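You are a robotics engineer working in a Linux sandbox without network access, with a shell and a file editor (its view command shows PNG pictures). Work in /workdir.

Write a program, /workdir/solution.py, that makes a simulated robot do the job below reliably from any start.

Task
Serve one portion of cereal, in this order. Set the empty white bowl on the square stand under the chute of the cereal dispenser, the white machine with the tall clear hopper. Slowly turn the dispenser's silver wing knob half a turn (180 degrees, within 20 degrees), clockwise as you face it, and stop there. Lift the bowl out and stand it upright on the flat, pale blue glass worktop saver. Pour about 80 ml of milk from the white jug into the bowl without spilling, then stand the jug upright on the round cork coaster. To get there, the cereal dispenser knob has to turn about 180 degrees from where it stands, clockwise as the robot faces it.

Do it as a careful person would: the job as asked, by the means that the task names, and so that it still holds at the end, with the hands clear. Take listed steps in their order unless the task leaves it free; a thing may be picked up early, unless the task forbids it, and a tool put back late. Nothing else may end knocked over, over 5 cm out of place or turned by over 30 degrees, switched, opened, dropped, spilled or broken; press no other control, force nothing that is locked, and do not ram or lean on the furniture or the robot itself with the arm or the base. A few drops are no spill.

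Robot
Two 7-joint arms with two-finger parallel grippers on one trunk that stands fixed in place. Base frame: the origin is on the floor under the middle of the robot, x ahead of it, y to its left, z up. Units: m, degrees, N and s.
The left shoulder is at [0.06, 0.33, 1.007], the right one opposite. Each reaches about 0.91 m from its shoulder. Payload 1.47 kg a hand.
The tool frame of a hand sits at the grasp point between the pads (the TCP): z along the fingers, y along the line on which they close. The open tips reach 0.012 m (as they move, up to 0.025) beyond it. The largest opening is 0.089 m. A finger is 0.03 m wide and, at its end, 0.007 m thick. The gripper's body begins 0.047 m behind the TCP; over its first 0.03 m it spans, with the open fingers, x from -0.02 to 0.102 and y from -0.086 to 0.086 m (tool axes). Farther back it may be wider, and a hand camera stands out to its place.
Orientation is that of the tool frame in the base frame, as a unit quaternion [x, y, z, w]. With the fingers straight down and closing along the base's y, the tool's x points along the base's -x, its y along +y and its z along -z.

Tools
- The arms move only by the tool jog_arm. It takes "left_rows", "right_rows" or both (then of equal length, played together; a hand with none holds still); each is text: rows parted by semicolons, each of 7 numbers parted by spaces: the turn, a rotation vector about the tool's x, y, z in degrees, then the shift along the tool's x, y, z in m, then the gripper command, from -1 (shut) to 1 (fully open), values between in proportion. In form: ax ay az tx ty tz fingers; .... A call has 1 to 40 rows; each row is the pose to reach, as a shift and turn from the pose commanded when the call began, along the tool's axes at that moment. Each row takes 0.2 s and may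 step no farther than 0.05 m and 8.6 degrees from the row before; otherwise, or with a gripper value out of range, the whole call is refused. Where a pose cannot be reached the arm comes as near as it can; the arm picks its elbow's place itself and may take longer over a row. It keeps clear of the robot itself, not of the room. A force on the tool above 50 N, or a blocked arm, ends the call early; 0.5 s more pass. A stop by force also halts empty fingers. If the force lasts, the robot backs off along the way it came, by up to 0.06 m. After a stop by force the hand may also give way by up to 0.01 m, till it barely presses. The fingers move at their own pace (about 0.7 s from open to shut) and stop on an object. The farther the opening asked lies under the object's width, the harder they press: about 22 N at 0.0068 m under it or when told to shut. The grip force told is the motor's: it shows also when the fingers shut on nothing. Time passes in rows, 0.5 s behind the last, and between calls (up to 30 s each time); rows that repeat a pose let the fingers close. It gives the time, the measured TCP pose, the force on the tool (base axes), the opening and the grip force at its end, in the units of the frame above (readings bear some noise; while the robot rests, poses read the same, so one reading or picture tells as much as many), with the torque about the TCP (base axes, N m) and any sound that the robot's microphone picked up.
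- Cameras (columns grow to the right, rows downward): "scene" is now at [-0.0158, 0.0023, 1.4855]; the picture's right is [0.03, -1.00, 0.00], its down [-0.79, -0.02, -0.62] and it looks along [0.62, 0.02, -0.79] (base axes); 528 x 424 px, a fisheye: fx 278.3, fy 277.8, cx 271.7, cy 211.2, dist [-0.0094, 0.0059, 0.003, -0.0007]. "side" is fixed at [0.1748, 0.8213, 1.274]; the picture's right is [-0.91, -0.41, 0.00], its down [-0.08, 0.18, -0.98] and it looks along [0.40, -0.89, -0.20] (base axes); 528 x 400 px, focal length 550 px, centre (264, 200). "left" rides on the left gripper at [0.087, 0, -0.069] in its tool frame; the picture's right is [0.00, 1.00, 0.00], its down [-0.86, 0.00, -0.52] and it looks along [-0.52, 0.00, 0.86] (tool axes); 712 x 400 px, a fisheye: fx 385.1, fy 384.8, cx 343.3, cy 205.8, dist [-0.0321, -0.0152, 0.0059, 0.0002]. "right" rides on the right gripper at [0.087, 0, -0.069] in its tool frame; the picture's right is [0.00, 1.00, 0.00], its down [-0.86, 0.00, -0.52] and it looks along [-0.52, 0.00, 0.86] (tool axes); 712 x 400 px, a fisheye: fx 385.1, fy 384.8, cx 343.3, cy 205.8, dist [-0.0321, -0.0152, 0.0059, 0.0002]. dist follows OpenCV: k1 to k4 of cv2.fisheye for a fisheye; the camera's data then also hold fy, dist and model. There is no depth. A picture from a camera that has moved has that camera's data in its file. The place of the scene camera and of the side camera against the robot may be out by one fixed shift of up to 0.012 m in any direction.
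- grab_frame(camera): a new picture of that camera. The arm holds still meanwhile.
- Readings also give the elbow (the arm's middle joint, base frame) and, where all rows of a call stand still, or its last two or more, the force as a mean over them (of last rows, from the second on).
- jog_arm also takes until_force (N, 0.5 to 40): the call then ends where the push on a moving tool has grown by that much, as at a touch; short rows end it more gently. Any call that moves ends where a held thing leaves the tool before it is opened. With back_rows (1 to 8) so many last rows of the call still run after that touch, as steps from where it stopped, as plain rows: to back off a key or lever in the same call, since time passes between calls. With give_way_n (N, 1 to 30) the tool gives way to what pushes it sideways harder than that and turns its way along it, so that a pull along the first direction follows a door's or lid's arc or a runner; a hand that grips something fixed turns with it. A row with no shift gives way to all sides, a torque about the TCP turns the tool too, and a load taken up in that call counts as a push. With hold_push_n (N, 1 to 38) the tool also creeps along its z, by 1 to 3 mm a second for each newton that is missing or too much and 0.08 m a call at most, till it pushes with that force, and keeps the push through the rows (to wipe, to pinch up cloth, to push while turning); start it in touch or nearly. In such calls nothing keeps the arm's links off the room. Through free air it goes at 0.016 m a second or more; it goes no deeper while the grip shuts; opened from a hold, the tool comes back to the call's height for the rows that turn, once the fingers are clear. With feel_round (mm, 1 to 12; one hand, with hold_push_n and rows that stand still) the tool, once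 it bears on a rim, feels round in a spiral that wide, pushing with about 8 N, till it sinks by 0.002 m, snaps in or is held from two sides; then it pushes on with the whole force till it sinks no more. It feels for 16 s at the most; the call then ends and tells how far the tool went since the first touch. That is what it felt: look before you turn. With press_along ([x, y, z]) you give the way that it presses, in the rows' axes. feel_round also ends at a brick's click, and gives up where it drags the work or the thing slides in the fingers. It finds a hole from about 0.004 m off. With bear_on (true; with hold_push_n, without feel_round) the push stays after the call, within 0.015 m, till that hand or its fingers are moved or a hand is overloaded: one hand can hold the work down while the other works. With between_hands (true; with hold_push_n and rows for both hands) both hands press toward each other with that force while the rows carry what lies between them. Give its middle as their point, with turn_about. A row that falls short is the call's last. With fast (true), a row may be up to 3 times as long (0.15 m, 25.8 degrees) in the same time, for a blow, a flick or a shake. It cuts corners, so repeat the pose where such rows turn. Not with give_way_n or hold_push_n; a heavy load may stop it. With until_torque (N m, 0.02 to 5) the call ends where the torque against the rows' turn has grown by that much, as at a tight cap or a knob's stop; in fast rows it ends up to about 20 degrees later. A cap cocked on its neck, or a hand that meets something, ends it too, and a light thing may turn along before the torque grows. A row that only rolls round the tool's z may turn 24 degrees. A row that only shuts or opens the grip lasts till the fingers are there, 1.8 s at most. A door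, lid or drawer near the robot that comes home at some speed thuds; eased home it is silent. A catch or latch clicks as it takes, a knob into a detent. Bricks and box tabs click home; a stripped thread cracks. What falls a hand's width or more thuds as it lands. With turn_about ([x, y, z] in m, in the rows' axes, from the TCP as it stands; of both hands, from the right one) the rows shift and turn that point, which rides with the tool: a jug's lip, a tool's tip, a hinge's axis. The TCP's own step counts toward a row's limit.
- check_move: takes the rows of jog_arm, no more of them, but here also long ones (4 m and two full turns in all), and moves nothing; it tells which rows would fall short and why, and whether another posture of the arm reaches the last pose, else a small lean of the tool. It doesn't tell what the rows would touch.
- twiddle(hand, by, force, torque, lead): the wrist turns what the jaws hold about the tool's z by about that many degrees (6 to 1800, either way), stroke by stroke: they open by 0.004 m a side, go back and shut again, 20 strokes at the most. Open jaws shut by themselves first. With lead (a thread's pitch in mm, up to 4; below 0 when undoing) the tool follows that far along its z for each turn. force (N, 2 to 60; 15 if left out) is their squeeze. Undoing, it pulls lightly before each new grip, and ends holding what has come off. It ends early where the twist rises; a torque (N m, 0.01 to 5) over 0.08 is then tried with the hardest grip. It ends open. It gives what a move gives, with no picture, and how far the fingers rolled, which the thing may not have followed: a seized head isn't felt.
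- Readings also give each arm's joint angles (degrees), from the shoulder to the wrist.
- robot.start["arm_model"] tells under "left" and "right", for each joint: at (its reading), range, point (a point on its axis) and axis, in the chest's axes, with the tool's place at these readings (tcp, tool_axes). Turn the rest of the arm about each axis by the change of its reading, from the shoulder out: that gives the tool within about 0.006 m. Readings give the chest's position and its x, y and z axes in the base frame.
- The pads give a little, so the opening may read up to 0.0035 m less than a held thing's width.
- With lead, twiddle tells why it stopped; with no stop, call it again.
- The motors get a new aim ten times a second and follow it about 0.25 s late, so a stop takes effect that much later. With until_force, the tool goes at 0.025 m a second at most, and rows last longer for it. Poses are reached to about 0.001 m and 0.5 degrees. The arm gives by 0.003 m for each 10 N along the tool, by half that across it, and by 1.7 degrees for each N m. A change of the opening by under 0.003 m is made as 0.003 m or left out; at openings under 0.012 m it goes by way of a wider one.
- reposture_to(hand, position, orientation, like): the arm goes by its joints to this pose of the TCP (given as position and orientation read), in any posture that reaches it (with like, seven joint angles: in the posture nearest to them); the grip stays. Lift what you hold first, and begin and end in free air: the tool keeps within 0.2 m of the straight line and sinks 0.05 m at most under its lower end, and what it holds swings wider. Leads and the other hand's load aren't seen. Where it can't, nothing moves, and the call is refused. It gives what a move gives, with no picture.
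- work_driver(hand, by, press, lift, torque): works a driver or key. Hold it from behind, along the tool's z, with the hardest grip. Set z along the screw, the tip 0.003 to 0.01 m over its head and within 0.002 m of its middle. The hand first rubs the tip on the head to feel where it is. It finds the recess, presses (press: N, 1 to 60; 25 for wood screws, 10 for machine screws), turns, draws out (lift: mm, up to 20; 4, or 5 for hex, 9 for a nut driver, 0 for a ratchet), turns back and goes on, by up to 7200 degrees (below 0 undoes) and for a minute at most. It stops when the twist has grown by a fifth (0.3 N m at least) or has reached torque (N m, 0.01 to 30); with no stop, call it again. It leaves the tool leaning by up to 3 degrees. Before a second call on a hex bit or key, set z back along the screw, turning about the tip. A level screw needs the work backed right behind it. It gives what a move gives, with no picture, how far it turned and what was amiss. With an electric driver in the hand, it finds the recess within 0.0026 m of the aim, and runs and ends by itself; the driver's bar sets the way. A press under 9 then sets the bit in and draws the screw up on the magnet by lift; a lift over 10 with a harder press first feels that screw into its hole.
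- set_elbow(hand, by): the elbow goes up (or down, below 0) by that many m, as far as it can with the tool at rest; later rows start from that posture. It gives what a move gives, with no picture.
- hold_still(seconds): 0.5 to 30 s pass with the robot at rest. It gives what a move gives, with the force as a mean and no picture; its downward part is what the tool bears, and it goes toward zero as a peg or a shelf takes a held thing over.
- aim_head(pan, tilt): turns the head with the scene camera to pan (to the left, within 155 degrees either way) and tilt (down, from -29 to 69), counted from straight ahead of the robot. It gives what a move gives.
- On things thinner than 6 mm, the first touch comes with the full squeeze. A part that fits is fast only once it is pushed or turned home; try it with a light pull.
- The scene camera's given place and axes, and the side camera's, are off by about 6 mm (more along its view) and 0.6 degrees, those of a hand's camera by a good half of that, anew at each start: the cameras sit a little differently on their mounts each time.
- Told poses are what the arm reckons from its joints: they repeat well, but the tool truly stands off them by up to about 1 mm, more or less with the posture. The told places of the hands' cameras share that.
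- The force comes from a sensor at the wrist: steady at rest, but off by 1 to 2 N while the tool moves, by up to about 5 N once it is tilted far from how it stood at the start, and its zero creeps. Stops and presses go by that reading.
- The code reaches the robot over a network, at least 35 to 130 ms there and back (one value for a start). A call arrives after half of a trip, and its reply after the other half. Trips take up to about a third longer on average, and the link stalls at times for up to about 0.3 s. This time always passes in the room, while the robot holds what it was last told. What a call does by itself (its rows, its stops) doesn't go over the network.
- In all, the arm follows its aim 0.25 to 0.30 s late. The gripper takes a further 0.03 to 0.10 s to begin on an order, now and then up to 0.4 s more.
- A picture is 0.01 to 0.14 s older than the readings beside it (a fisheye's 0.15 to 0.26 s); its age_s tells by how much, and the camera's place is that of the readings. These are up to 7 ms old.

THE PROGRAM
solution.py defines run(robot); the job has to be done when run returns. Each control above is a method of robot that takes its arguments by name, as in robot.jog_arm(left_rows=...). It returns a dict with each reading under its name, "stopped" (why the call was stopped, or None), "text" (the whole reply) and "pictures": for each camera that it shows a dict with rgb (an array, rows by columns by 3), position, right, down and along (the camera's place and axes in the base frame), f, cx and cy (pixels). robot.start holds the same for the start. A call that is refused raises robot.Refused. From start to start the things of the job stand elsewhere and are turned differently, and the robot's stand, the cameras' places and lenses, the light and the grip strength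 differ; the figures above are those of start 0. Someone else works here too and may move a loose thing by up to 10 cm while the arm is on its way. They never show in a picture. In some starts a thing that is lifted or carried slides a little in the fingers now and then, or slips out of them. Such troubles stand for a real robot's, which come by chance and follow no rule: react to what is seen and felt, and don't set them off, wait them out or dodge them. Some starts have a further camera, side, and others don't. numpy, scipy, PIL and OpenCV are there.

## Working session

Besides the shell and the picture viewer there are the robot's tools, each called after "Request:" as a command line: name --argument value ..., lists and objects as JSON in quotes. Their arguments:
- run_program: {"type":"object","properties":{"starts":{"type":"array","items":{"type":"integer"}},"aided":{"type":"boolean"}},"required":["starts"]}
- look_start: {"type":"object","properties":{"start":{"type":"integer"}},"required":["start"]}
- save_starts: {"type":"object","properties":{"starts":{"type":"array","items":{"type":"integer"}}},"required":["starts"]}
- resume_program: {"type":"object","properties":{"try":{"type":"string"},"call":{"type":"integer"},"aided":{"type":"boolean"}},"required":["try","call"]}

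Start 0 reads:
clock: 0.0
left_position: [0.356, 0.1631, 1.239]
left_orientation: [0.0, 1.0, 0.0, 0.0]
left_wrist_force: [0.0, 0.0, 0.0]
left_wrist_torque: [0.0, 0.0, 0.0]
left_grip_width: 0.0888
left_grasp_force: 0.0
left_joint angles: [61.9, -19.1, -22.8, 88.2, -7.7, 109.4, -142.2]
left_elbow: [0.054, 0.3839, 1.2999]
right_position: [0.3683, -0.1346, 1.2448]
right_orientation: [0.001, 1.0, -0.001, 0.0]
right_wrist_force: [0.0, 0.0, 0.0]
right_wrist_torque: [0.0, 0.0, 0.0]
right_grip_width: 0.0888
right_grasp_force: 0.0
right_joint angles: [55.0, -12.4, -17.6, 82.2, -4.1, 109.7, -143.6]
right_elbow: [0.0652, -0.351, 1.3038]
chest position: [0.0001, 0.0001, 1.0071]
chest axes: [[1.0, -0.0002, 0.0], [0.0002, 1.0, 0.0], [0.0, 0.0, 1.0]]
head pan, tilt: [1.5, 51.9]
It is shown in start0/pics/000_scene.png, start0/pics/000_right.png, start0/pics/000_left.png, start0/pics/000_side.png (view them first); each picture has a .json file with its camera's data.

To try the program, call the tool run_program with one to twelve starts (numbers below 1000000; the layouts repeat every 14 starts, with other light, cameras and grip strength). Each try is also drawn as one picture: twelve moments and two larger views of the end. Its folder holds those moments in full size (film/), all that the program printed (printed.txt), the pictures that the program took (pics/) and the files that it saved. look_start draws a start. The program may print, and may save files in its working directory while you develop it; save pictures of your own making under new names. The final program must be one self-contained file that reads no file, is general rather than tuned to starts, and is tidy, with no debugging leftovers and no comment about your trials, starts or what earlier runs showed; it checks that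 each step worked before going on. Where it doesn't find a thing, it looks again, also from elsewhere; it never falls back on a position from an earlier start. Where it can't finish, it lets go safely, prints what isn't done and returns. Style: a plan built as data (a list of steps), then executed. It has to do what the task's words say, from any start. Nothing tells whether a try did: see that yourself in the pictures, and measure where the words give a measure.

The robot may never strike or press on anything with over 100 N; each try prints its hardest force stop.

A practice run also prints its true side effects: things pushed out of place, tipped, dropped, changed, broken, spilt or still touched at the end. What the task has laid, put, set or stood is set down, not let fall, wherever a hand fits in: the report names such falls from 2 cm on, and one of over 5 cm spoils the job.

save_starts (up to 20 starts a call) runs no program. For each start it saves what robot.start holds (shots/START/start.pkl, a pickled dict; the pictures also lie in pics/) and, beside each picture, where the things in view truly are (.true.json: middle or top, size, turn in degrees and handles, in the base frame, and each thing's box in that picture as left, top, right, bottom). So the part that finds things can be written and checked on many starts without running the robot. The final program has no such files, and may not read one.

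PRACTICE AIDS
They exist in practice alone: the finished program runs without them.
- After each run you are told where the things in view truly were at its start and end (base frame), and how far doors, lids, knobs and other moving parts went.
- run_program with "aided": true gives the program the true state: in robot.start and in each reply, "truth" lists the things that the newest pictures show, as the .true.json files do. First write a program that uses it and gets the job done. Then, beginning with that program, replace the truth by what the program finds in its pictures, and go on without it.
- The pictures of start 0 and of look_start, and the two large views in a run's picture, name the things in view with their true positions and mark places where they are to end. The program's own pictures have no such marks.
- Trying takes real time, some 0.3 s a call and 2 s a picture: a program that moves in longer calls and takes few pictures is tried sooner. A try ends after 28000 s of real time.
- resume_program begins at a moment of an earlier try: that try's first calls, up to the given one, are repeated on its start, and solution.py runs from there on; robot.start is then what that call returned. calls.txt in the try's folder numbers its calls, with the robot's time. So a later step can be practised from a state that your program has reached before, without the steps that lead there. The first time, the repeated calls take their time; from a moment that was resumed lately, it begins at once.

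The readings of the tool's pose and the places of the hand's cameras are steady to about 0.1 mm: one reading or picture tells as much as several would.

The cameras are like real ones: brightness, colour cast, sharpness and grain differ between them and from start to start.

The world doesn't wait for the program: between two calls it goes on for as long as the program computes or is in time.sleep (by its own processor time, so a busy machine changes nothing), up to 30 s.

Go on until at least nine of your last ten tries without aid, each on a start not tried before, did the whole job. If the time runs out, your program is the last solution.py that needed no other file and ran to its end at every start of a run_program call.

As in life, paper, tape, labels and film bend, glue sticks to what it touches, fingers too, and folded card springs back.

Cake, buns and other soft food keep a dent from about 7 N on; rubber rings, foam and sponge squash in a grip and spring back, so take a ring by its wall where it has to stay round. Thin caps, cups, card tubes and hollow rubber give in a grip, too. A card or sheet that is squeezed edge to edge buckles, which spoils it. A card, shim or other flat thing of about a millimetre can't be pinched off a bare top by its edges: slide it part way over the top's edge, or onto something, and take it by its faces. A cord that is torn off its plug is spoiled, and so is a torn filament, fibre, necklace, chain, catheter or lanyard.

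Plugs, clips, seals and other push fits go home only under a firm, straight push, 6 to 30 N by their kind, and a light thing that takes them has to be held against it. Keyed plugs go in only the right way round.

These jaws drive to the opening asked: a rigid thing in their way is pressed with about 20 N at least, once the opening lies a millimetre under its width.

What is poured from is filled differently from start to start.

```bash
cd /workdir; ls -laR . | head -50; cat start0/pics/*.json; nproc; free -g; python3 -V; pip list 2>/dev/null
```

```text
.:
total 16
drwxr-xr-x  4 agent agent 4096 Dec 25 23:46 .
drwxr-xr-x 22 root  root  4096 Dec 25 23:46 ..
drwxr-xr-x  2 agent agent 4096 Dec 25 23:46 pics
drwxr-xr-x  3 agent agent 4096 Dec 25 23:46 start0

./pics:
total 8
drwxr-xr-x 2 agent agent 4096 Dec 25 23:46 .
drwxr-xr-x 4 agent agent 4096 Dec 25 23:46 ..

./start0:
total 12
drwxr-xr-x 3 agent agent 4096 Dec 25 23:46 .
drwxr-xr-x 4 agent agent 4096 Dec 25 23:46 ..
drwxr-xr-x 2 agent agent 4096 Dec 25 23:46 pics

./start0/pics:
total 1504
drwxr-xr-x 2 agent agent   4096 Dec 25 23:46 .
drwxr-xr-x 3 agent agent   4096 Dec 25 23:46 ..
-rw-r--r-- 1 agent agent    274 Jan  1  1970 000_left.json
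-rw-r--r-- 1 agent agent 396978 Jan  1  1970 000_left.png
-rw-r--r-- 1 agent agent    275 Jan  1  1970 000_right.json
-rw-r--r-- 1 agent agent 418345 Jan  1  1970 000_right.png
-rw-r--r-- 1 agent agent    275 Jan  1  1970 000_scene.json
-rw-r--r-- 1 agent agent 361944 Jan  1  1970 000_scene.png
-rw-r--r-- 1 agent agent    198 Jan  1  1970 000_side.json
-rw-r--r-- 1 agent agent 331042 Jan  1  1970 000_side.png
{"position": [0.2701, 0.1627, 1.3085], "right": [-0.0001, 1.0, -0.0002], "down": [0.8561, 0.0001, 0.5169], "along": [0.5169, -0.0001, -0.8561], "f": 385.1, "cx": 343.3, "cy": 205.8, "fy": 384.8, "dist": [-0.0321, -0.0152, 0.0059, 0.0002], "model": "fisheye", "age_s": 0.226}{"position": [0.2816, -0.1337, 1.3137], "right": [0.0016, 1.0, -0.0017], "down": [0.8557, -0.0005, 0.5175], "along": [0.5175, -0.0023, -0.8557], "f": 385.1, "cx": 343.3, "cy": 205.8, "fy": 384.8, "dist": [-0.0321, -0.0152, 0.0059, 0.0002], "model": "fisheye", "age_s": 0.204}{"position": [-0.0158, 0.0023, 1.4855], "right": [0.0263, -0.9997, 0.0], "down": [-0.7866, -0.0207, -0.6171], "along": [0.6169, 0.0162, -0.7869], "f": 278.3, "cx": 271.7, "cy": 211.2, "fy": 277.8, "dist": [-0.0094, 0.0059, 0.003, -0.0007], "model": "fisheye", "age_s": 0.236}{"position": [0.1748, 0.8213, 1.274], "right": [-0.9113, -0.4118, 0.0], "down": [-0.0831, 0.1839, -0.9794], "along": [0.4033, -0.8925, -0.2018], "f": 549.5, "cx": 264.0, "cy": 200.0, "age_s": 0.095}2
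               total        used        free      shared  buff/cache   available
Mem:               3           0           3           0           0           3
Swap:              0           0           0
Python 3.13.15
```

View /workdir/start0/pics/000_scene.png

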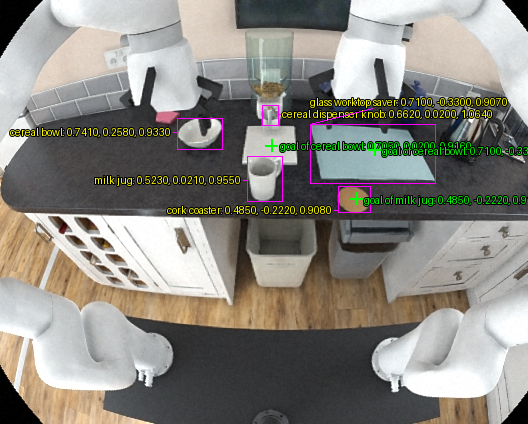

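View /workdir/start0/pics/000_right.png

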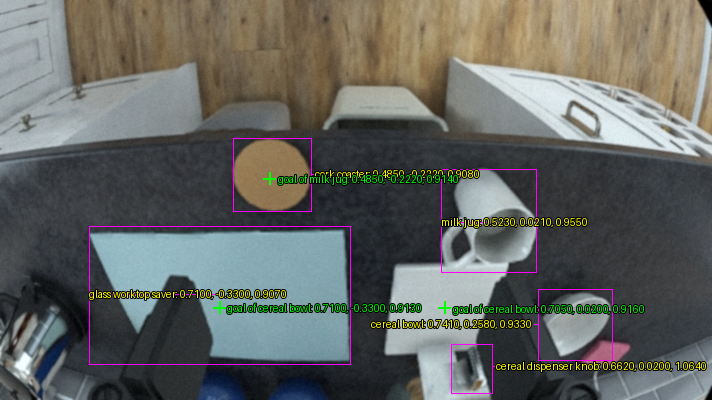

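View /workdir/start0/pics/000_left.png

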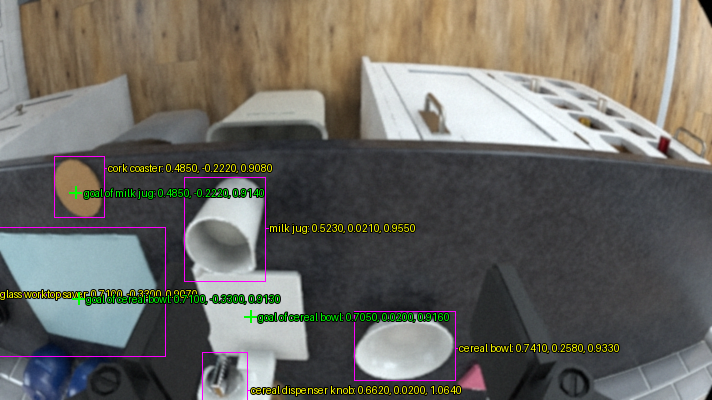

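View /workdir/start0/pics/000_side.png

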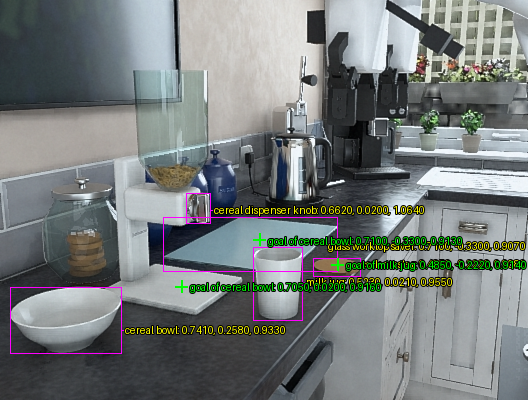

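Request:
save_starts --starts '[0,1,2,3,4,5,6,7,8,9,10,11,12,13,14,15,16,17,18,19]'

```text
shots/0: start.pkl, pics/000_scene.true.json, pics/000_right.true.json, pics/000_left.true.json, pics/000_side.true.json
shots/1: start.pkl, pics/000_scene.true.json, pics/000_right.true.json, pics/000_left.true.json, pics/000_side.true.json
shots/2: start.pkl, pics/000_scene.true.json, pics/000_right.true.json, pics/000_left.true.json, pics/000_side.true.json
shots/3: start.pkl, pics/000_scene.true.json, pics/000_right.true.json, pics/000_left.true.json, pics/000_side.true.json
shots/4: start.pkl, pics/000_scene.true.json, pics/000_right.true.json, pics/000_left.true.json, pics/000_side.true.json
shots/5: start.pkl, pics/000_scene.true.json, pics/000_right.true.json, pics/000_left.true.json, pics/000_side.true.json
shots/6: start.pkl, pics/000_scene.true.json, pics/000_right.true.json, pics/000_left.true.json, pics/000_side.true.json
shots/7: start.pkl, pics/000_scene.true.json, pics/000_right.true.json, pics/000_left.true.json, pics/000_side.true.json
shots/8: start.pkl, pics/000_scene.true.json, pics/000_right.true.json, pics/000_left.true.json, pics/000_side.true.json
shots/9: start.pkl, pics/000_scene.true.json, pics/000_right.true.json, pics/000_left.true.json, pics/000_side.true.json
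shots/10: start.pkl, pics/000_scene.true.json, pics/000_right.true.json, pics/000_left.true.json, pics/000_side.true.json
shots/11: start.pkl, pics/000_scene.true.json, pics/000_right.true.json, pics/000_left.true.json, pics/000_side.true.json
shots/12: start.pkl, pics/000_scene.true.json, pics/000_right.true.json, pics/000_left.true.json, pics/000_side.true.json
shots/13: start.pkl, pics/000_scene.true.json, pics/000_right.true.json, pics/000_left.true.json, pics/000_side.true.json
shots/14: start.pkl, pics/000_scene.true.json, pics/000_right.true.json, pics/000_left.true.json, pics/000_side.true.json
shots/15: start.pkl, pics/000_scene.true.json, pics/000_right.true.json, pics/000_left.true.json, pics/000_side.true.json
shots/16: start.pkl, pics/000_scene.true.json, pics/000_right.true.json, pics/000_left.true.json, pics/000_side.true.json
shots/17: start.pkl, pics/000_scene.true.json, pics/000_right.true.json, pics/000_left.true.json, pics/000_side.true.json
shots/18: start.pkl, pics/000_scene.true.json, pics/000_right.true.json, pics/000_left.true.json, pics/000_side.true.json
shots/19: start.pkl, pics/000_scene.true.json, pics/000_right.true.json, pics/000_left.true.json, pics/000_side.true.json
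```

```bash
cd /workdir; ls -la shots/0 shots/0/pics; cat shots/0/pics/000_scene.true.json; echo; python3 -c "
import pickle
d=pickle.load(open('shots/0/start.pkl','rb'))
for k,v in d.items():
    if k=='pictures':
        for c,p in v.items(): print(c,{a:(b if a!='rgb' else b.shape) for a,b in p.items()})
    else: print(k,':',v)
"; python3 -c "
import numpy, scipy, cv2, PIL; print(numpy.__version__, scipy.__version__, cv2.__version__, PIL.__version__)
import matplotlib"
```

```text
shots/0:
total 2964
drwxr-xr-x  3 agent agent    4096 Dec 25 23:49 .
drwxr-xr-x 22 agent agent    4096 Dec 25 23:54 ..
drwxr-xr-x  2 agent agent    4096 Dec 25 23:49 pics
-rw-r--r--  1 agent agent 3019484 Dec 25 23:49 start.pkl

shots/0/pics:
total 1536
drwxr-xr-x 2 agent agent   4096 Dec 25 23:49 .
drwxr-xr-x 3 agent agent   4096 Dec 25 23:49 ..
-rw-r--r-- 1 agent agent    274 Jan  1  1970 000_left.json
-rw-r--r-- 1 agent agent 401482 Jan  1  1970 000_left.png
-rw-r--r-- 1 agent agent   1062 Jan  1  1970 000_left.true.json
-rw-r--r-- 1 agent agent    275 Jan  1  1970 000_right.json
-rw-r--r-- 1 agent agent 426781 Jan  1  1970 000_right.png
-rw-r--r-- 1 agent agent   1063 Jan  1  1970 000_right.true.json
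-rw-r--r-- 1 agent agent    275 Jan  1  1970 000_scene.json
-rw-r--r-- 1 agent agent 366070 Jan  1  1970 000_scene.png
-rw-r--r-- 1 agent agent   1064 Jan  1  1970 000_scene.true.json
-rw-r--r-- 1 agent agent    198 Jan  1  1970 000_side.json
-rw-r--r-- 1 agent agent 326275 Jan  1  1970 000_side.png
-rw-r--r-- 1 agent agent   1063 Jan  1  1970 000_side.true.json
{"time_s": 0.0, "things": [{"name": "cereal bowl", "centre": [0.741, 0.258, 0.933], "size": [0.15, 0.15, 0.057], "yaw": -176.0, "tilt": 0, "foot_top_z": [0.905, 0.962], "box": [177, 118, 222, 149]}, {"name": "cereal dispenser stand", "top": [0.705, 0.02, 0.916], "size": [0.16, 0.16], "yaw": -90.0}, {"name": "cereal dispenser knob", "centre": [0.662, 0.02, 1.064], "handles": [[0.653, 0.02, 1.064]], "moves": "turns", "axis": [1.0, 0.0, 0.0], "pivot": [0.673, 0.02, 1.064], "now": 0.0, "shut_open": [0.0, 360.0], "box": [262, 105, 278, 125]}, {"name": "glass worktop saver", "centre": [0.71, -0.33, 0.907], "size": [0.4, 0.28, 0.005], "yaw": -88.0, "tilt": 0, "foot_top_z": [0.905, 0.91], "box": [310, 124, 435, 183]}, {"name": "milk jug", "centre": [0.523, 0.021, 0.955], "size": [0.119, 0.076, 0.1], "yaw": -39.0, "tilt": 0, "foot_top_z": [0.905, 1.005], "box": [247, 156, 282, 201]}, {"name": "cork coaster", "centre": [0.485, -0.222, 0.908], "size": [0.094, 0.094, 0.006], "yaw": -111.0, "tilt": 0, "foot_top_z": [0.905, 0.911], "box": [338, 186, 370, 212]}]}
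stopped : None
text : clock: 0.0
left_position: [0.356, 0.1631, 1.239]
left_orientation: [0.0, 1.0, 0.0, 0.0]
left_wrist_force: [0.0, 0.0, 0.0]
left_wrist_torque: [0.0, 0.0, 0.0]
left_grip_width: 0.0888
left_grasp_force: 0.0
left_joint angles: [61.9, -19.1, -22.8, 88.2, -7.7, 109.4, -142.2]
left_elbow: [0.054, 0.3839, 1.2999]
right_position: [0.3683, -0.1346, 1.2448]
right_orientation: [0.001, 1.0, -0.001, 0.0]
right_wrist_force: [0.0, 0.0, 0.0]
right_wrist_torque: [0.0, 0.0, 0.0]
right_grip_width: 0.0888
right_grasp_force: 0.0
right_joint angles: [55.0, -12.4, -17.6, 82.2, -4.1, 109.7, -143.6]
right_elbow: [0.0652, -0.351, 1.3038]
chest position: [0.0001, 0.0001, 1.0071]
chest axes: [[1.0, -0.0002, 0.0], [0.0002, 1.0, 0.0], [0.0, 0.0, 1.0]]
head pan, tilt: [1.5, 51.9]
clock : 0.0
left_position : [0.356, 0.1631, 1.239]
left_orientation : [0.0, 1.0, 0.0, 0.0]
left_wrist_force : [0.0, 0.0, 0.0]
left_wrist_torque : [0.0, 0.0, 0.0]
left_grip_width : 0.0888
left_grasp_force : 0.0
left_joint angles : [61.9, -19.1, -22.8, 88.2, -7.7, 109.4, -142.2]
left_elbow : [0.054, 0.3839, 1.2999]
right_position : [0.3683, -0.1346, 1.2448]
right_orientation : [0.001, 1.0, -0.001, 0.0]
right_wrist_force : [0.0, 0.0, 0.0]
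right_wrist_torque : [0.0, 0.0, 0.0]
right_grip_width : 0.0888
right_grasp_force : 0.0
right_joint angles : [55.0, -12.4, -17.6, 82.2, -4.1, 109.7, -143.6]
right_elbow : [0.0652, -0.351, 1.3038]
chest position : [0.0001, 0.0001, 1.0071]
chest axes : [[1.0, -0.0002, 0.0], [0.0002, 1.0, 0.0], [0.0, 0.0, 1.0]]
head pan, tilt : [1.5, 51.9]
scene {'position': array([-0.0158,  0.0023,  1.4855]), 'right': array([ 0.0263, -0.9997,  0.    ]), 'down': array([-0.7866, -0.0207, -0.6171]), 'along': array([ 0.6169,  0.0162, -0.7869]), 'f': 278.3, 'cx': 271.7, 'cy': 211.2, 'fy': 277.8, 'dist': array([-0.0094,  0.0059,  0.003 , -0.0007]), 'model': 'fisheye', 'age_s': 0.236, 'rgb': (424, 528, 3)}
right {'position': array([ 0.2816, -0.1337,  1.3137]), 'right': array([ 0.0016,  1.    , -0.0017]), 'down': array([ 8.557e-01, -5.000e-04,  5.175e-01]), 'along': array([ 0.5175, -0.0023, -0.8557]), 'f': 385.1, 'cx': 343.3, 'cy': 205.8, 'fy': 384.8, 'dist': array([-0.0321, -0.0152,  0.0059,  0.0002]), 'model': 'fisheye', 'age_s': 0.204, 'rgb': (400, 712, 3)}
left {'position': array([0.2701, 0.1627, 1.3085]), 'right': array([-1.e-04,  1.e+00, -2.e-04]), 'down': array([8.561e-01, 1.000e-04, 5.169e-01]), 'along': array([ 5.169e-01, -1.000e-04, -8.561e-01]), 'f': 385.1, 'cx': 343.3, 'cy': 205.8, 'fy': 384.8, 'dist': array([-0.0321, -0.0152,  0.0059,  0.0002]), 'model': 'fisheye', 'age_s': 0.226, 'rgb': (400, 712, 3)}
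side {'position': array([0.1748, 0.8213, 1.274 ]), 'right': array([-0.9113, -0.4118,  0.    ]), 'down': array([-0.0831,  0.1839, -0.9794]), 'along': array([ 0.4033, -0.8925, -0.2018]), 'f': 549.5, 'cx': 264.0, 'cy': 200.0, 'age_s': 0.095, 'rgb': (400, 528, 3)}
arm_model : {'left': {'at': [61.94, -19.13, -22.75, 88.2, -7.68, 109.36, -142.18], 'range': [[-175.0, 175.0], [-116.0, 118.0], [-175.0, 175.0], [-3.0, 181.0], [-175.0, 175.0], [-95.0, 178.0], [-175.0, 175.0]], 'point': [[0.06, 0.33, 0.0], [0.06, 0.33, 0.0], [0.0148, 0.4147, 0.2768], [0.0543, 0.3839, 0.2927], [0.296, 0.2099, 0.4787], [0.296, 0.2099, 0.4787], [0.3561, 0.1633, 0.3818]], 'axis': [[0.0, 0.0, -1.0], [0.8824, 0.4705, 0.0], [0.1541, -0.2891, -0.9448], [0.6419, 0.7563, -0.1267], [-0.746, 0.5775, -0.3317], [0.6124, 0.7906, -0.0007], [0.0003, 0.0007, 1.0]], 'slides': [False, False, False, False, False, False, False], 'tcp': [0.356, 0.1632, 0.232], 'tool_axes': [[-1.0, -0.001, 0.0003], [-0.001, 1.0, -0.0007], [-0.0003, -0.0007, -1.0]]}, 'right': {'at': [55.0, -12.41, -17.65, 82.2, -4.07, 109.65, -143.59], 'range': [[-175.0, 175.0], [-116.0, 118.0], [-175.0, 175.0], [-3.0, 181.0], [-175.0, 175.0], [-95.0, 178.0], [-175.0, 175.0]], 'point': [[0.06, -0.33, 0.0], [0.06, -0.33, 0.0], [0.0239, -0.3816, 0.2862], [0.0649, -0.3507, 0.2969], [0.3069, -0.1789, 0.4846], [0.3069, -0.1789, 0.4846], [0.3682, -0.134, 0.3876]], 'axis': [[0.0, 0.0, 1.0], [-0.8191, 0.5736, 0.0], [-0.1233, -0.1761, 0.9766], [-0.6107, 0.7891, 0.0652], [0.7582, 0.5591, 0.3355], [-0.593, 0.8052, -0.0017], [0.0003, -0.0019, -1.0]], 'slides': [False, False, False, False, False, False, False], 'tcp': [0.3682, -0.1343, 0.2378], 'tool_axes': [[-1.0, 0.0007, -0.0003], [0.0007, 1.0, -0.0019], [0.0003, -0.0019, -1.0]]}}
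2.3.5 1.16.1 4.12.0 12.3.0Traceback (most recent call last):
  File "<string>", line 3, in <module>
    import matplotlib
ModuleNotFoundError: No module named 'matplotlib'
```

```bash
cd /workdir; mkdir -p dev; cat > dev/lay.py <<'E'
import json,pickle,glob,sys
for s in map(int,sys.argv[1:]):
    d=pickle.load(open(f'shots/{s}/start.pkl','rb'))
    T={}
    for f in glob.glob(f'shots/{s}/pics/*.true.json'):
        for t in json.load(open(f))['things']: T[t['name']]=t
    print('==',s,list(d['pictures']),d['left_position'],d['right_position'],d['head pan, tilt'],d['chest position'])
    for n,t in T.items():
        print('   ',n,{k:v for k,v in t.items() if k not in('name','box','moves','tilt','shut_open')})
E
python3 dev/lay.py $(seq 0 19)
```

```text
== 0 ['scene', 'right', 'left', 'side'] [0.356, 0.1631, 1.239] [0.3683, -0.1346, 1.2448] [1.5, 51.9] [0.0001, 0.0001, 1.0071]
    cereal bowl {'centre': [0.741, 0.258, 0.933], 'size': [0.15, 0.15, 0.057], 'yaw': -176.0, 'foot_top_z': [0.905, 0.962]}
    cereal dispenser stand {'top': [0.705, 0.02, 0.916], 'size': [0.16, 0.16], 'yaw': -90.0}
    cereal dispenser knob {'centre': [0.662, 0.02, 1.064], 'handles': [[0.653, 0.02, 1.064]], 'axis': [1.0, 0.0, 0.0], 'pivot': [0.673, 0.02, 1.064], 'now': 0.0}
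    glass worktop saver {'centre': [0.71, -0.33, 0.907], 'size': [0.4, 0.28, 0.005], 'yaw': -88.0, 'foot_top_z': [0.905, 0.91]}
    milk jug {'centre': [0.523, 0.021, 0.955], 'size': [0.119, 0.076, 0.1], 'yaw': -39.0, 'foot_top_z': [0.905, 1.005]}
    cork coaster {'centre': [0.485, -0.222, 0.908], 'size': [0.094, 0.094, 0.006], 'yaw': -111.0, 'foot_top_z': [0.905, 0.911]}
== 1 ['scene', 'right', 'left', 'side'] [0.3098, 0.6434, 1.1998] [0.3148, -0.0577, 1.2414] [15.4, 38.2] [0.0001, -0.0001, 1.0071]
    cereal bowl {'centre': [0.568, 0.446, 0.933], 'size': [0.15, 0.15, 0.057], 'yaw': -143.0, 'foot_top_z': [0.905, 0.962]}
    cereal dispenser stand {'top': [0.705, 0.07, 0.916], 'size': [0.16, 0.16], 'yaw': -90.0}
    cereal dispenser knob {'centre': [0.662, 0.07, 1.064], 'handles': [[0.653, 0.07, 1.064]], 'axis': [1.0, 0.0, 0.0], 'pivot': [0.673, 0.07, 1.064], 'now': 0.0}
    glass worktop saver {'centre': [0.71, -0.28, 0.907], 'size': [0.4, 0.28, 0.005], 'yaw': -88.0, 'foot_top_z': [0.905, 0.91]}
    milk jug {'centre': [0.548, 0.038, 0.955], 'size': [0.119, 0.076, 0.1], 'yaw': 101.0, 'foot_top_z': [0.905, 1.005]}
    cork coaster {'centre': [0.477, -0.158, 0.908], 'size': [0.094, 0.094, 0.006], 'yaw': 84.0, 'foot_top_z': [0.905, 0.911]}
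== 2 ['scene', 'right', 'left', 'side'] [0.3555, 0.1646, 1.2521] [0.3462, -0.1833, 1.2008] [-3.5, 59.4] [-0.0001, 0.0, 1.007]
    cereal bowl {'centre': [0.755, 0.336, 0.933], 'size': [0.15, 0.15, 0.057], 'yaw': 89.0, 'foot_top_z': [0.905, 0.962]}
    cereal dispenser stand {'top': [0.705, -0.03, 0.916], 'size': [0.16, 0.16], 'yaw': -90.0}
    cereal dispenser knob {'centre': [0.662, -0.03, 1.064], 'handles': [[0.653, -0.03, 1.064]], 'axis': [1.0, 0.0, 0.0], 'pivot': [0.673, -0.03, 1.064], 'now': 0.0}
    glass worktop saver {'centre': [0.71, -0.38, 0.907], 'size': [0.4, 0.28, 0.005], 'yaw': -88.0, 'foot_top_z': [0.905, 0.91]}
    milk jug {'centre': [0.518, 0.029, 0.955], 'size': [0.119, 0.076, 0.1], 'yaw': 19.0, 'foot_top_z': [0.905, 1.005]}
    cork coaster {'centre': [0.505, -0.364, 0.908], 'size': [0.094, 0.094, 0.006], 'yaw': 165.0, 'foot_top_z': [0.905, 0.911]}
== 3 ['scene', 'right', 'left', 'side'] [0.2638, 0.1816, 1.3027] [0.3092, -0.0845, 1.2825] [-11.1, 40.0] [0.0001, -0.0, 1.0071]
    cereal bowl {'centre': [0.675, 0.434, 0.933], 'size': [0.15, 0.15, 0.057], 'yaw': -34.0, 'foot_top_z': [0.905, 0.962]}
    cereal dispenser stand {'top': [0.705, 0.07, 0.916], 'size': [0.16, 0.16], 'yaw': -90.0}
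    cereal dispenser knob {'centre': [0.662, 0.07, 1.064], 'handles': [[0.653, 0.07, 1.064]], 'axis': [1.0, 0.0, 0.0], 'pivot': [0.673, 0.07, 1.064], 'now': 0.0}
    glass worktop saver {'centre': [0.71, -0.28, 0.907], 'size': [0.4, 0.28, 0.005], 'yaw': -88.0, 'foot_top_z': [0.905, 0.91]}
    milk jug {'centre': [0.537, 0.124, 0.955], 'size': [0.119, 0.076, 0.1], 'yaw': 45.0, 'foot_top_z': [0.905, 1.005]}
    cork coaster {'centre': [0.5, -0.303, 0.908], 'size': [0.094, 0.094, 0.006], 'yaw': -8.0, 'foot_top_z': [0.905, 0.911]}
== 4 ['scene', 'right', 'left', 'side'] [0.2517, 0.5527, 1.2773] [0.382, -0.0853, 1.2132] [15.0, 26.8] [-0.0001, 0.0, 1.0072]
    cereal bowl {'centre': [0.595, 0.432, 0.933], 'size': [0.15, 0.15, 0.057], 'yaw': 130.0, 'foot_top_z': [0.905, 0.962]}
    cereal dispenser stand {'top': [0.705, 0.07, 0.916], 'size': [0.16, 0.16], 'yaw': -90.0}
    cereal dispenser knob {'centre': [0.662, 0.07, 1.064], 'handles': [[0.653, 0.07, 1.064]], 'axis': [1.0, 0.0, 0.0], 'pivot': [0.673, 0.07, 1.064], 'now': 0.0}
    glass worktop saver {'centre': [0.71, -0.28, 0.907], 'size': [0.4, 0.28, 0.005], 'yaw': -88.0, 'foot_top_z': [0.905, 0.91]}
    milk jug {'centre': [0.513, -0.004, 0.955], 'size': [0.119, 0.076, 0.1], 'yaw': -3.0, 'foot_top_z': [0.905, 1.005]}
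    cork coaster {'centre': [0.494, -0.266, 0.908], 'size': [0.094, 0.094, 0.006], 'yaw': -178.0, 'foot_top_z': [0.905, 0.911]}
    cereal dispenser {'centre': [0.72, 0.07, 1.1], 'size': [0.17, 0.2, 0.39], 'yaw': -90.0, 'foot_top_z': [0.905, 1.295]}
== 5 ['scene', 'right', 'left', 'side'] [0.3667, 0.1372, 1.2541] [0.3762, -0.1076, 1.2098] [-14.9, 47.4] [0.0001, -0.0, 1.0071]
    cereal bowl {'centre': [0.732, 0.309, 0.933], 'size': [0.15, 0.15, 0.057], 'yaw': 157.0, 'foot_top_z': [0.905, 0.962]}
    cereal dispenser stand {'top': [0.705, 0.02, 0.916], 'size': [0.16, 0.16], 'yaw': -90.0}
    cereal dispenser knob {'centre': [0.662, 0.02, 1.064], 'handles': [[0.653, 0.02, 1.064]], 'axis': [1.0, 0.0, 0.0], 'pivot': [0.673, 0.02, 1.064], 'now': 0.0}
    glass worktop saver {'centre': [0.71, -0.33, 0.907], 'size': [0.4, 0.28, 0.005], 'yaw': -88.0, 'foot_top_z': [0.905, 0.91]}
    milk jug {'centre': [0.545, 0.03, 0.955], 'size': [0.119, 0.076, 0.1], 'yaw': 175.0, 'foot_top_z': [0.905, 1.005]}
    cork coaster {'centre': [0.479, -0.269, 0.908], 'size': [0.094, 0.094, 0.006], 'yaw': 99.0, 'foot_top_z': [0.905, 0.911]}
    cereal dispenser {'centre': [0.72, 0.02, 1.1], 'size': [0.17, 0.2, 0.39], 'yaw': -90.0, 'foot_top_z': [0.905, 1.295]}
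== 6 ['scene', 'right', 'left', 'side'] [0.3717, 0.124, 1.2447] [0.2833, -0.1495, 1.2956] [11.3, 22.7] [0.0, 0.0, 1.0071]
    cereal bowl {'centre': [0.58, 0.35, 0.933], 'size': [0.15, 0.15, 0.057], 'yaw': -86.0, 'foot_top_z': [0.905, 0.962]}
    cereal dispenser stand {'top': [0.705, -0.03, 0.916], 'size': [0.16, 0.16], 'yaw': -90.0}
    cereal dispenser knob {'centre': [0.662, -0.03, 1.064], 'handles': [[0.653, -0.03, 1.064]], 'axis': [1.0, 0.0, 0.0], 'pivot': [0.673, -0.03, 1.064], 'now': 0.0}
    glass worktop saver {'centre': [0.71, -0.38, 0.907], 'size': [0.4, 0.28, 0.005], 'yaw': -88.0, 'foot_top_z': [0.905, 0.91]}
    milk jug {'centre': [0.511, 0.009, 0.955], 'size': [0.119, 0.076, 0.1], 'yaw': -26.0, 'foot_top_z': [0.905, 1.005]}
    cork coaster {'centre': [0.488, -0.372, 0.908], 'size': [0.094, 0.094, 0.006], 'yaw': 28.0, 'foot_top_z': [0.905, 0.911]}
== 7 ['scene', 'right', 'left', 'side'] [0.3459, 0.1838, 1.265] [0.3148, -0.06, 1.2648] [15.5, 39.6] [-0.0001, 0.0001, 1.007]
    cereal bowl {'centre': [0.636, 0.49, 0.933], 'size': [0.15, 0.15, 0.057], 'yaw': 114.0, 'foot_top_z': [0.905, 0.962]}
    cereal dispenser stand {'top': [0.755, 0.07, 0.916], 'size': [0.16, 0.16], 'yaw': -90.0}
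    cereal dispenser knob {'centre': [0.712, 0.07, 1.064], 'handles': [[0.703, 0.07, 1.064]], 'axis': [1.0, 0.0, 0.0], 'pivot': [0.723, 0.07, 1.064], 'now': 0.0}
    glass worktop saver {'centre': [0.76, -0.28, 0.907], 'size': [0.4, 0.28, 0.005], 'yaw': -88.0, 'foot_top_z': [0.905, 0.91]}
    milk jug {'centre': [0.59, 0.095, 0.955], 'size': [0.119, 0.076, 0.1], 'yaw': 95.0, 'foot_top_z': [0.905, 1.005]}
    cork coaster {'centre': [0.54, -0.305, 0.908], 'size': [0.094, 0.094, 0.006], 'yaw': 10.0, 'foot_top_z': [0.905, 0.911]}
== 8 ['scene', 'right', 'left', 'side'] [0.3468, 0.182, 1.2667] [0.3646, -0.1426, 1.2186] [8.0, 26.3] [0.0, -0.0001, 1.0071]
    cereal bowl {'centre': [0.551, 0.327, 0.933], 'size': [0.15, 0.15, 0.057], 'yaw': 8.0, 'foot_top_z': [0.905, 0.962]}
    cereal dispenser stand {'top': [0.705, 0.07, 0.916], 'size': [0.16, 0.16], 'yaw': -90.0}
    cereal dispenser knob {'centre': [0.662, 0.07, 1.064], 'handles': [[0.653, 0.07, 1.064]], 'axis': [1.0, 0.0, 0.0], 'pivot': [0.673, 0.07, 1.064], 'now': 0.0}
    glass worktop saver {'centre': [0.71, -0.28, 0.907], 'size': [0.4, 0.28, 0.005], 'yaw': -88.0, 'foot_top_z': [0.905, 0.91]}
    milk jug {'centre': [0.48, 0.049, 0.955], 'size': [0.119, 0.076, 0.1], 'yaw': 103.0, 'foot_top_z': [0.905, 1.005]}
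    cork coaster {'centre': [0.5, -0.17, 0.908], 'size': [0.094, 0.094, 0.006], 'yaw': -90.0, 'foot_top_z': [0.905, 0.911]}
== 9 ['scene', 'right', 'left', 'side'] [0.3697, 0.1296, 1.2071] [0.3605, -0.1524, 1.2619] [-19.4, 45.9] [-0.0, -0.0001, 1.007]
    cereal bowl {'centre': [0.59, 0.238, 0.933], 'size': [0.15, 0.15, 0.057], 'yaw': 158.0, 'foot_top_z': [0.905, 0.962]}
    cereal dispenser stand {'top': [0.705, 0.02, 0.916], 'size': [0.16, 0.16], 'yaw': -90.0}
    cereal dispenser knob {'centre': [0.662, 0.02, 1.064], 'handles': [[0.653, 0.02, 1.064]], 'axis': [1.0, 0.0, 0.0], 'pivot': [0.673, 0.02, 1.064], 'now': 0.0}
    glass worktop saver {'centre': [0.71, -0.33, 0.907], 'size': [0.4, 0.28, 0.005], 'yaw': -88.0, 'foot_top_z': [0.905, 0.91]}
    milk jug {'centre': [0.522, -0.004, 0.955], 'size': [0.119, 0.076, 0.1], 'yaw': 96.0, 'foot_top_z': [0.905, 1.005]}
    cork coaster {'centre': [0.5, -0.22, 0.908], 'size': [0.094, 0.094, 0.006], 'yaw': -90.0, 'foot_top_z': [0.905, 0.911]}
    cereal dispenser {'centre': [0.72, 0.02, 1.1], 'size': [0.17, 0.2, 0.39], 'yaw': -90.0, 'foot_top_z': [0.905, 1.295]}
== 10 ['scene', 'right', 'left', 'side'] [0.3512, 0.1736, 1.2541] [0.3152, -0.056, 1.2431] [-8.4, 61.8] [-0.0, 0.0001, 1.007]
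    cereal bowl {'centre': [0.696, 0.445, 0.933], 'size': [0.15, 0.15, 0.057], 'yaw': -10.0, 'foot_top_z': [0.905, 0.962]}
    cereal dispenser stand {'top': [0.705, 0.07, 0.916], 'size': [0.16, 0.16], 'yaw': -90.0}
    cereal dispenser knob {'centre': [0.662, 0.07, 1.064], 'handles': [[0.653, 0.07, 1.064]], 'axis': [1.0, 0.0, 0.0], 'pivot': [0.673, 0.07, 1.064], 'now': 0.0}
    glass worktop saver {'centre': [0.71, -0.28, 0.907], 'size': [0.4, 0.28, 0.005], 'yaw': -88.0, 'foot_top_z': [0.905, 0.91]}
    milk jug {'centre': [0.523, 0.106, 0.955], 'size': [0.119, 0.076, 0.1], 'yaw': -94.0, 'foot_top_z': [0.905, 1.005]}
    cork coaster {'centre': [0.5, -0.17, 0.908], 'size': [0.094, 0.094, 0.006], 'yaw': -90.0, 'foot_top_z': [0.905, 0.911]}
== 11 ['scene', 'right', 'left', 'side'] [0.3445, 0.1869, 1.2543] [0.3108, -0.0769, 1.2749] [-1.7, 31.6] [0.0, 0.0001, 1.0068]
    cereal bowl {'centre': [0.743, 0.404, 0.933], 'size': [0.15, 0.15, 0.057], 'yaw': -4.0, 'foot_top_z': [0.905, 0.962]}
    cereal dispenser stand {'top': [0.755, 0.12, 0.916], 'size': [0.16, 0.16], 'yaw': -90.0}
    cereal dispenser knob {'centre': [0.712, 0.12, 1.064], 'handles': [[0.703, 0.12, 1.064]], 'axis': [1.0, 0.0, 0.0], 'pivot': [0.723, 0.12, 1.064], 'now': 0.0}
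    glass worktop saver {'centre': [0.76, -0.23, 0.907], 'size': [0.4, 0.28, 0.005], 'yaw': -88.0, 'foot_top_z': [0.905, 0.91]}
    milk jug {'centre': [0.575, 0.106, 0.955], 'size': [0.119, 0.076, 0.1], 'yaw': 10.0, 'foot_top_z': [0.905, 1.005]}
    cork coaster {'centre': [0.55, -0.12, 0.908], 'size': [0.094, 0.094, 0.006], 'yaw': -90.0, 'foot_top_z': [0.905, 0.911]}
== 12 ['scene', 'right', 'left', 'side'] [0.3729, 0.1199, 1.1752] [0.2956, -0.1255, 1.278] [20.1, 35.3] [0.0003, -0.0003, 1.0071]
    cereal bowl {'centre': [0.567, 0.27, 0.933], 'size': [0.15, 0.15, 0.057], 'yaw': -132.0, 'foot_top_z': [0.905, 0.962]}
    cereal dispenser stand {'top': [0.705, -0.03, 0.916], 'size': [0.16, 0.16], 'yaw': -90.0}
    cereal dispenser knob {'centre': [0.662, -0.03, 1.064], 'handles': [[0.653, -0.03, 1.064]], 'axis': [1.0, 0.0, 0.0], 'pivot': [0.673, -0.03, 1.064], 'now': 0.0}
    glass worktop saver {'centre': [0.71, -0.38, 0.907], 'size': [0.4, 0.28, 0.005], 'yaw': -88.0, 'foot_top_z': [0.905, 0.91]}
    milk jug {'centre': [0.493, -0.1, 0.955], 'size': [0.119, 0.076, 0.1], 'yaw': 85.0, 'foot_top_z': [0.905, 1.005]}
    cork coaster {'centre': [0.502, -0.251, 0.908], 'size': [0.094, 0.094, 0.006], 'yaw': 99.0, 'foot_top_z': [0.905, 0.911]}
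    cereal dispenser {'centre': [0.72, -0.03, 1.1], 'size': [0.17, 0.2, 0.39], 'yaw': -90.0, 'foot_top_z': [0.905, 1.295]}
== 13 ['scene', 'right', 'left', 'side'] [0.3167, 0.2304, 1.2175] [0.3125, -0.0684, 1.2334] [4.3, 28.8] [0.0, 0.0001, 1.007]
    cereal bowl {'centre': [0.613, 0.451, 0.933], 'size': [0.15, 0.15, 0.057], 'yaw': -161.0, 'foot_top_z': [0.905, 0.962]}
    cereal dispenser stand {'top': [0.755, 0.07, 0.916], 'size': [0.16, 0.16], 'yaw': -90.0}
    cereal dispenser knob {'centre': [0.712, 0.07, 1.064], 'handles': [[0.703, 0.07, 1.064]], 'axis': [1.0, 0.0, 0.0], 'pivot': [0.723, 0.07, 1.064], 'now': 0.0}
    glass worktop saver {'centre': [0.76, -0.28, 0.907], 'size': [0.4, 0.28, 0.005], 'yaw': -88.0, 'foot_top_z': [0.905, 0.91]}
    milk jug {'centre': [0.546, 0.042, 0.955], 'size': [0.119, 0.076, 0.1], 'yaw': -110.0, 'foot_top_z': [0.905, 1.005]}
    cork coaster {'centre': [0.555, -0.218, 0.908], 'size': [0.094, 0.094, 0.006], 'yaw': 14.0, 'foot_top_z': [0.905, 0.911]}
== 14 ['scene', 'right', 'left', 'side'] [0.2988, 0.1154, 1.297] [0.2967, -0.1207, 1.2858] [-8.1, 61.0] [-0.0002, 0.0, 1.0069]
    cereal bowl {'centre': [0.741, 0.258, 0.933], 'size': [0.15, 0.15, 0.057], 'yaw': -176.0, 'foot_top_z': [0.905, 0.962]}
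    cereal dispenser stand {'top': [0.705, 0.02, 0.916], 'size': [0.16, 0.16], 'yaw': -90.0}
    cereal dispenser knob {'centre': [0.662, 0.02, 1.064], 'handles': [[0.653, 0.02, 1.064]], 'axis': [1.0, 0.0, 0.0], 'pivot': [0.673, 0.02, 1.064], 'now': 0.0}
    glass worktop saver {'centre': [0.71, -0.33, 0.907], 'size': [0.4, 0.28, 0.005], 'yaw': -88.0, 'foot_top_z': [0.905, 0.91]}
    milk jug {'centre': [0.523, 0.021, 0.955], 'size': [0.119, 0.076, 0.1], 'yaw': -39.0, 'foot_top_z': [0.905, 1.005]}
    cork coaster {'centre': [0.485, -0.222, 0.908], 'size': [0.094, 0.094, 0.006], 'yaw': -111.0, 'foot_top_z': [0.905, 0.911]}
== 15 ['scene', 'right', 'left', 'side'] [0.3264, 0.2164, 1.2455] [0.3085, -0.0868, 1.2878] [12.4, 34.1] [-0.0, 0.0001, 1.0069]
    cereal bowl {'centre': [0.568, 0.446, 0.933], 'size': [0.15, 0.15, 0.057], 'yaw': -143.0, 'foot_top_z': [0.905, 0.962]}
    cereal dispenser stand {'top': [0.705, 0.07, 0.916], 'size': [0.16, 0.16], 'yaw': -90.0}
    cereal dispenser knob {'centre': [0.662, 0.07, 1.064], 'handles': [[0.653, 0.07, 1.064]], 'axis': [1.0, 0.0, 0.0], 'pivot': [0.673, 0.07, 1.064], 'now': 0.0}
    glass worktop saver {'centre': [0.71, -0.28, 0.907], 'size': [0.4, 0.28, 0.005], 'yaw': -88.0, 'foot_top_z': [0.905, 0.91]}
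    milk jug {'centre': [0.548, 0.038, 0.955], 'size': [0.119, 0.076, 0.1], 'yaw': 101.0, 'foot_top_z': [0.905, 1.005]}
    cork coaster {'centre': [0.477, -0.158, 0.908], 'size': [0.094, 0.094, 0.006], 'yaw': 84.0, 'foot_top_z': [0.905, 0.911]}
== 16 ['scene', 'right', 'left', 'side'] [0.2801, 0.5246, 1.2435] [0.2815, -0.1526, 1.2853] [-19.6, 61.6] [0.0001, -0.0001, 1.0069]
    cereal bowl {'centre': [0.755, 0.336, 0.933], 'size': [0.15, 0.15, 0.057], 'yaw': 89.0, 'foot_top_z': [0.905, 0.962]}
    cereal dispenser stand {'top': [0.705, -0.03, 0.916], 'size': [0.16, 0.16], 'yaw': -90.0}
    cereal dispenser knob {'centre': [0.662, -0.03, 1.064], 'handles': [[0.653, -0.03, 1.064]], 'axis': [1.0, 0.0, 0.0], 'pivot': [0.673, -0.03, 1.064], 'now': 0.0}
    glass worktop saver {'centre': [0.71, -0.38, 0.907], 'size': [0.4, 0.28, 0.005], 'yaw': -88.0, 'foot_top_z': [0.905, 0.91]}
    milk jug {'centre': [0.518, 0.029, 0.955], 'size': [0.119, 0.076, 0.1], 'yaw': 19.0, 'foot_top_z': [0.905, 1.005]}
    cork coaster {'centre': [0.505, -0.364, 0.908], 'size': [0.094, 0.094, 0.006], 'yaw': 165.0, 'foot_top_z': [0.905, 0.911]}
== 17 ['scene', 'right', 'left', 'side'] [0.3375, 0.199, 1.2463] [0.3052, -0.0996, 1.2915] [-7.9, 32.3] [0.0001, -0.0001, 1.0069]
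    cereal bowl {'centre': [0.675, 0.434, 0.933], 'size': [0.15, 0.15, 0.057], 'yaw': -34.0, 'foot_top_z': [0.905, 0.962]}
    cereal dispenser stand {'top': [0.705, 0.07, 0.916], 'size': [0.16, 0.16], 'yaw': -90.0}
    cereal dispenser knob {'centre': [0.662, 0.07, 1.064], 'handles': [[0.653, 0.07, 1.064]], 'axis': [1.0, 0.0, 0.0], 'pivot': [0.673, 0.07, 1.064], 'now': 0.0}
    glass worktop saver {'centre': [0.71, -0.28, 0.907], 'size': [0.4, 0.28, 0.005], 'yaw': -88.0, 'foot_top_z': [0.905, 0.91]}
    milk jug {'centre': [0.537, 0.124, 0.955], 'size': [0.119, 0.076, 0.1], 'yaw': 45.0, 'foot_top_z': [0.905, 1.005]}
    cork coaster {'centre': [0.5, -0.303, 0.908], 'size': [0.094, 0.094, 0.006], 'yaw': -8.0, 'foot_top_z': [0.905, 0.911]}
== 18 ['scene', 'right', 'left', 'side'] [0.3508, 0.1728, 1.2214] [0.3121, -0.0727, 1.2384] [10.3, 46.3] [-0.0002, -0.0001, 1.0069]
    cereal bowl {'centre': [0.595, 0.432, 0.933], 'size': [0.15, 0.15, 0.057], 'yaw': 130.0, 'foot_top_z': [0.905, 0.962]}
    cereal dispenser stand {'top': [0.705, 0.07, 0.916], 'size': [0.16, 0.16], 'yaw': -90.0}
    cereal dispenser knob {'centre': [0.662, 0.07, 1.064], 'handles': [[0.653, 0.07, 1.064]], 'axis': [1.0, 0.0, 0.0], 'pivot': [0.673, 0.07, 1.064], 'now': 0.0}
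    glass worktop saver {'centre': [0.71, -0.28, 0.907], 'size': [0.4, 0.28, 0.005], 'yaw': -88.0, 'foot_top_z': [0.905, 0.91]}
    milk jug {'centre': [0.513, -0.004, 0.955], 'size': [0.119, 0.076, 0.1], 'yaw': -3.0, 'foot_top_z': [0.905, 1.005]}
    cork coaster {'centre': [0.494, -0.266, 0.908], 'size': [0.094, 0.094, 0.006], 'yaw': -178.0, 'foot_top_z': [0.905, 0.911]}
    cereal dispenser {'centre': [0.72, 0.07, 1.1], 'size': [0.17, 0.2, 0.39], 'yaw': -90.0, 'foot_top_z': [0.905, 1.295]}
== 19 ['scene', 'right', 'left', 'side'] [0.3475, 0.609, 1.2138] [0.3071, -0.0904, 1.2923] [6.4, 49.0] [-0.0, -0.0001, 1.007]
    cereal bowl {'centre': [0.732, 0.309, 0.933], 'size': [0.15, 0.15, 0.057], 'yaw': 157.0, 'foot_top_z': [0.905, 0.962]}
    cereal dispenser stand {'top': [0.705, 0.02, 0.916], 'size': [0.16, 0.16], 'yaw': -90.0}
    cereal dispenser knob {'centre': [0.662, 0.02, 1.064], 'handles': [[0.653, 0.02, 1.064]], 'axis': [1.0, 0.0, 0.0], 'pivot': [0.673, 0.02, 1.064], 'now': 0.0}
    glass worktop saver {'centre': [0.71, -0.33, 0.907], 'size': [0.4, 0.28, 0.005], 'yaw': -88.0, 'foot_top_z': [0.905, 0.91]}
    milk jug {'centre': [0.545, 0.03, 0.955], 'size': [0.119, 0.076, 0.1], 'yaw': 175.0, 'foot_top_z': [0.905, 1.005]}
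    cork coaster {'centre': [0.479, -0.269, 0.908], 'size': [0.094, 0.094, 0.006], 'yaw': 99.0, 'foot_top_z': [0.905, 0.911]}
```

```bash
cd /workdir; python3 -c "
import cv2,numpy as np
for name,rng in (('a',range(0,9)),('b',range(9,18))):
    ims=[cv2.imread(f'shots/{s}/pics/000_scene.png') for s in rng]
    for s,i in zip(rng,ims): cv2.putText(i,str(s),(250,400),0,1,(0,255,255),2)
    cv2.imwrite(f'dev/scene_{name}.png',np.vstack([np.hstack(ims[i*3:i*3+3]) for i in range(3)]))
"
```

```text
(no output)
```

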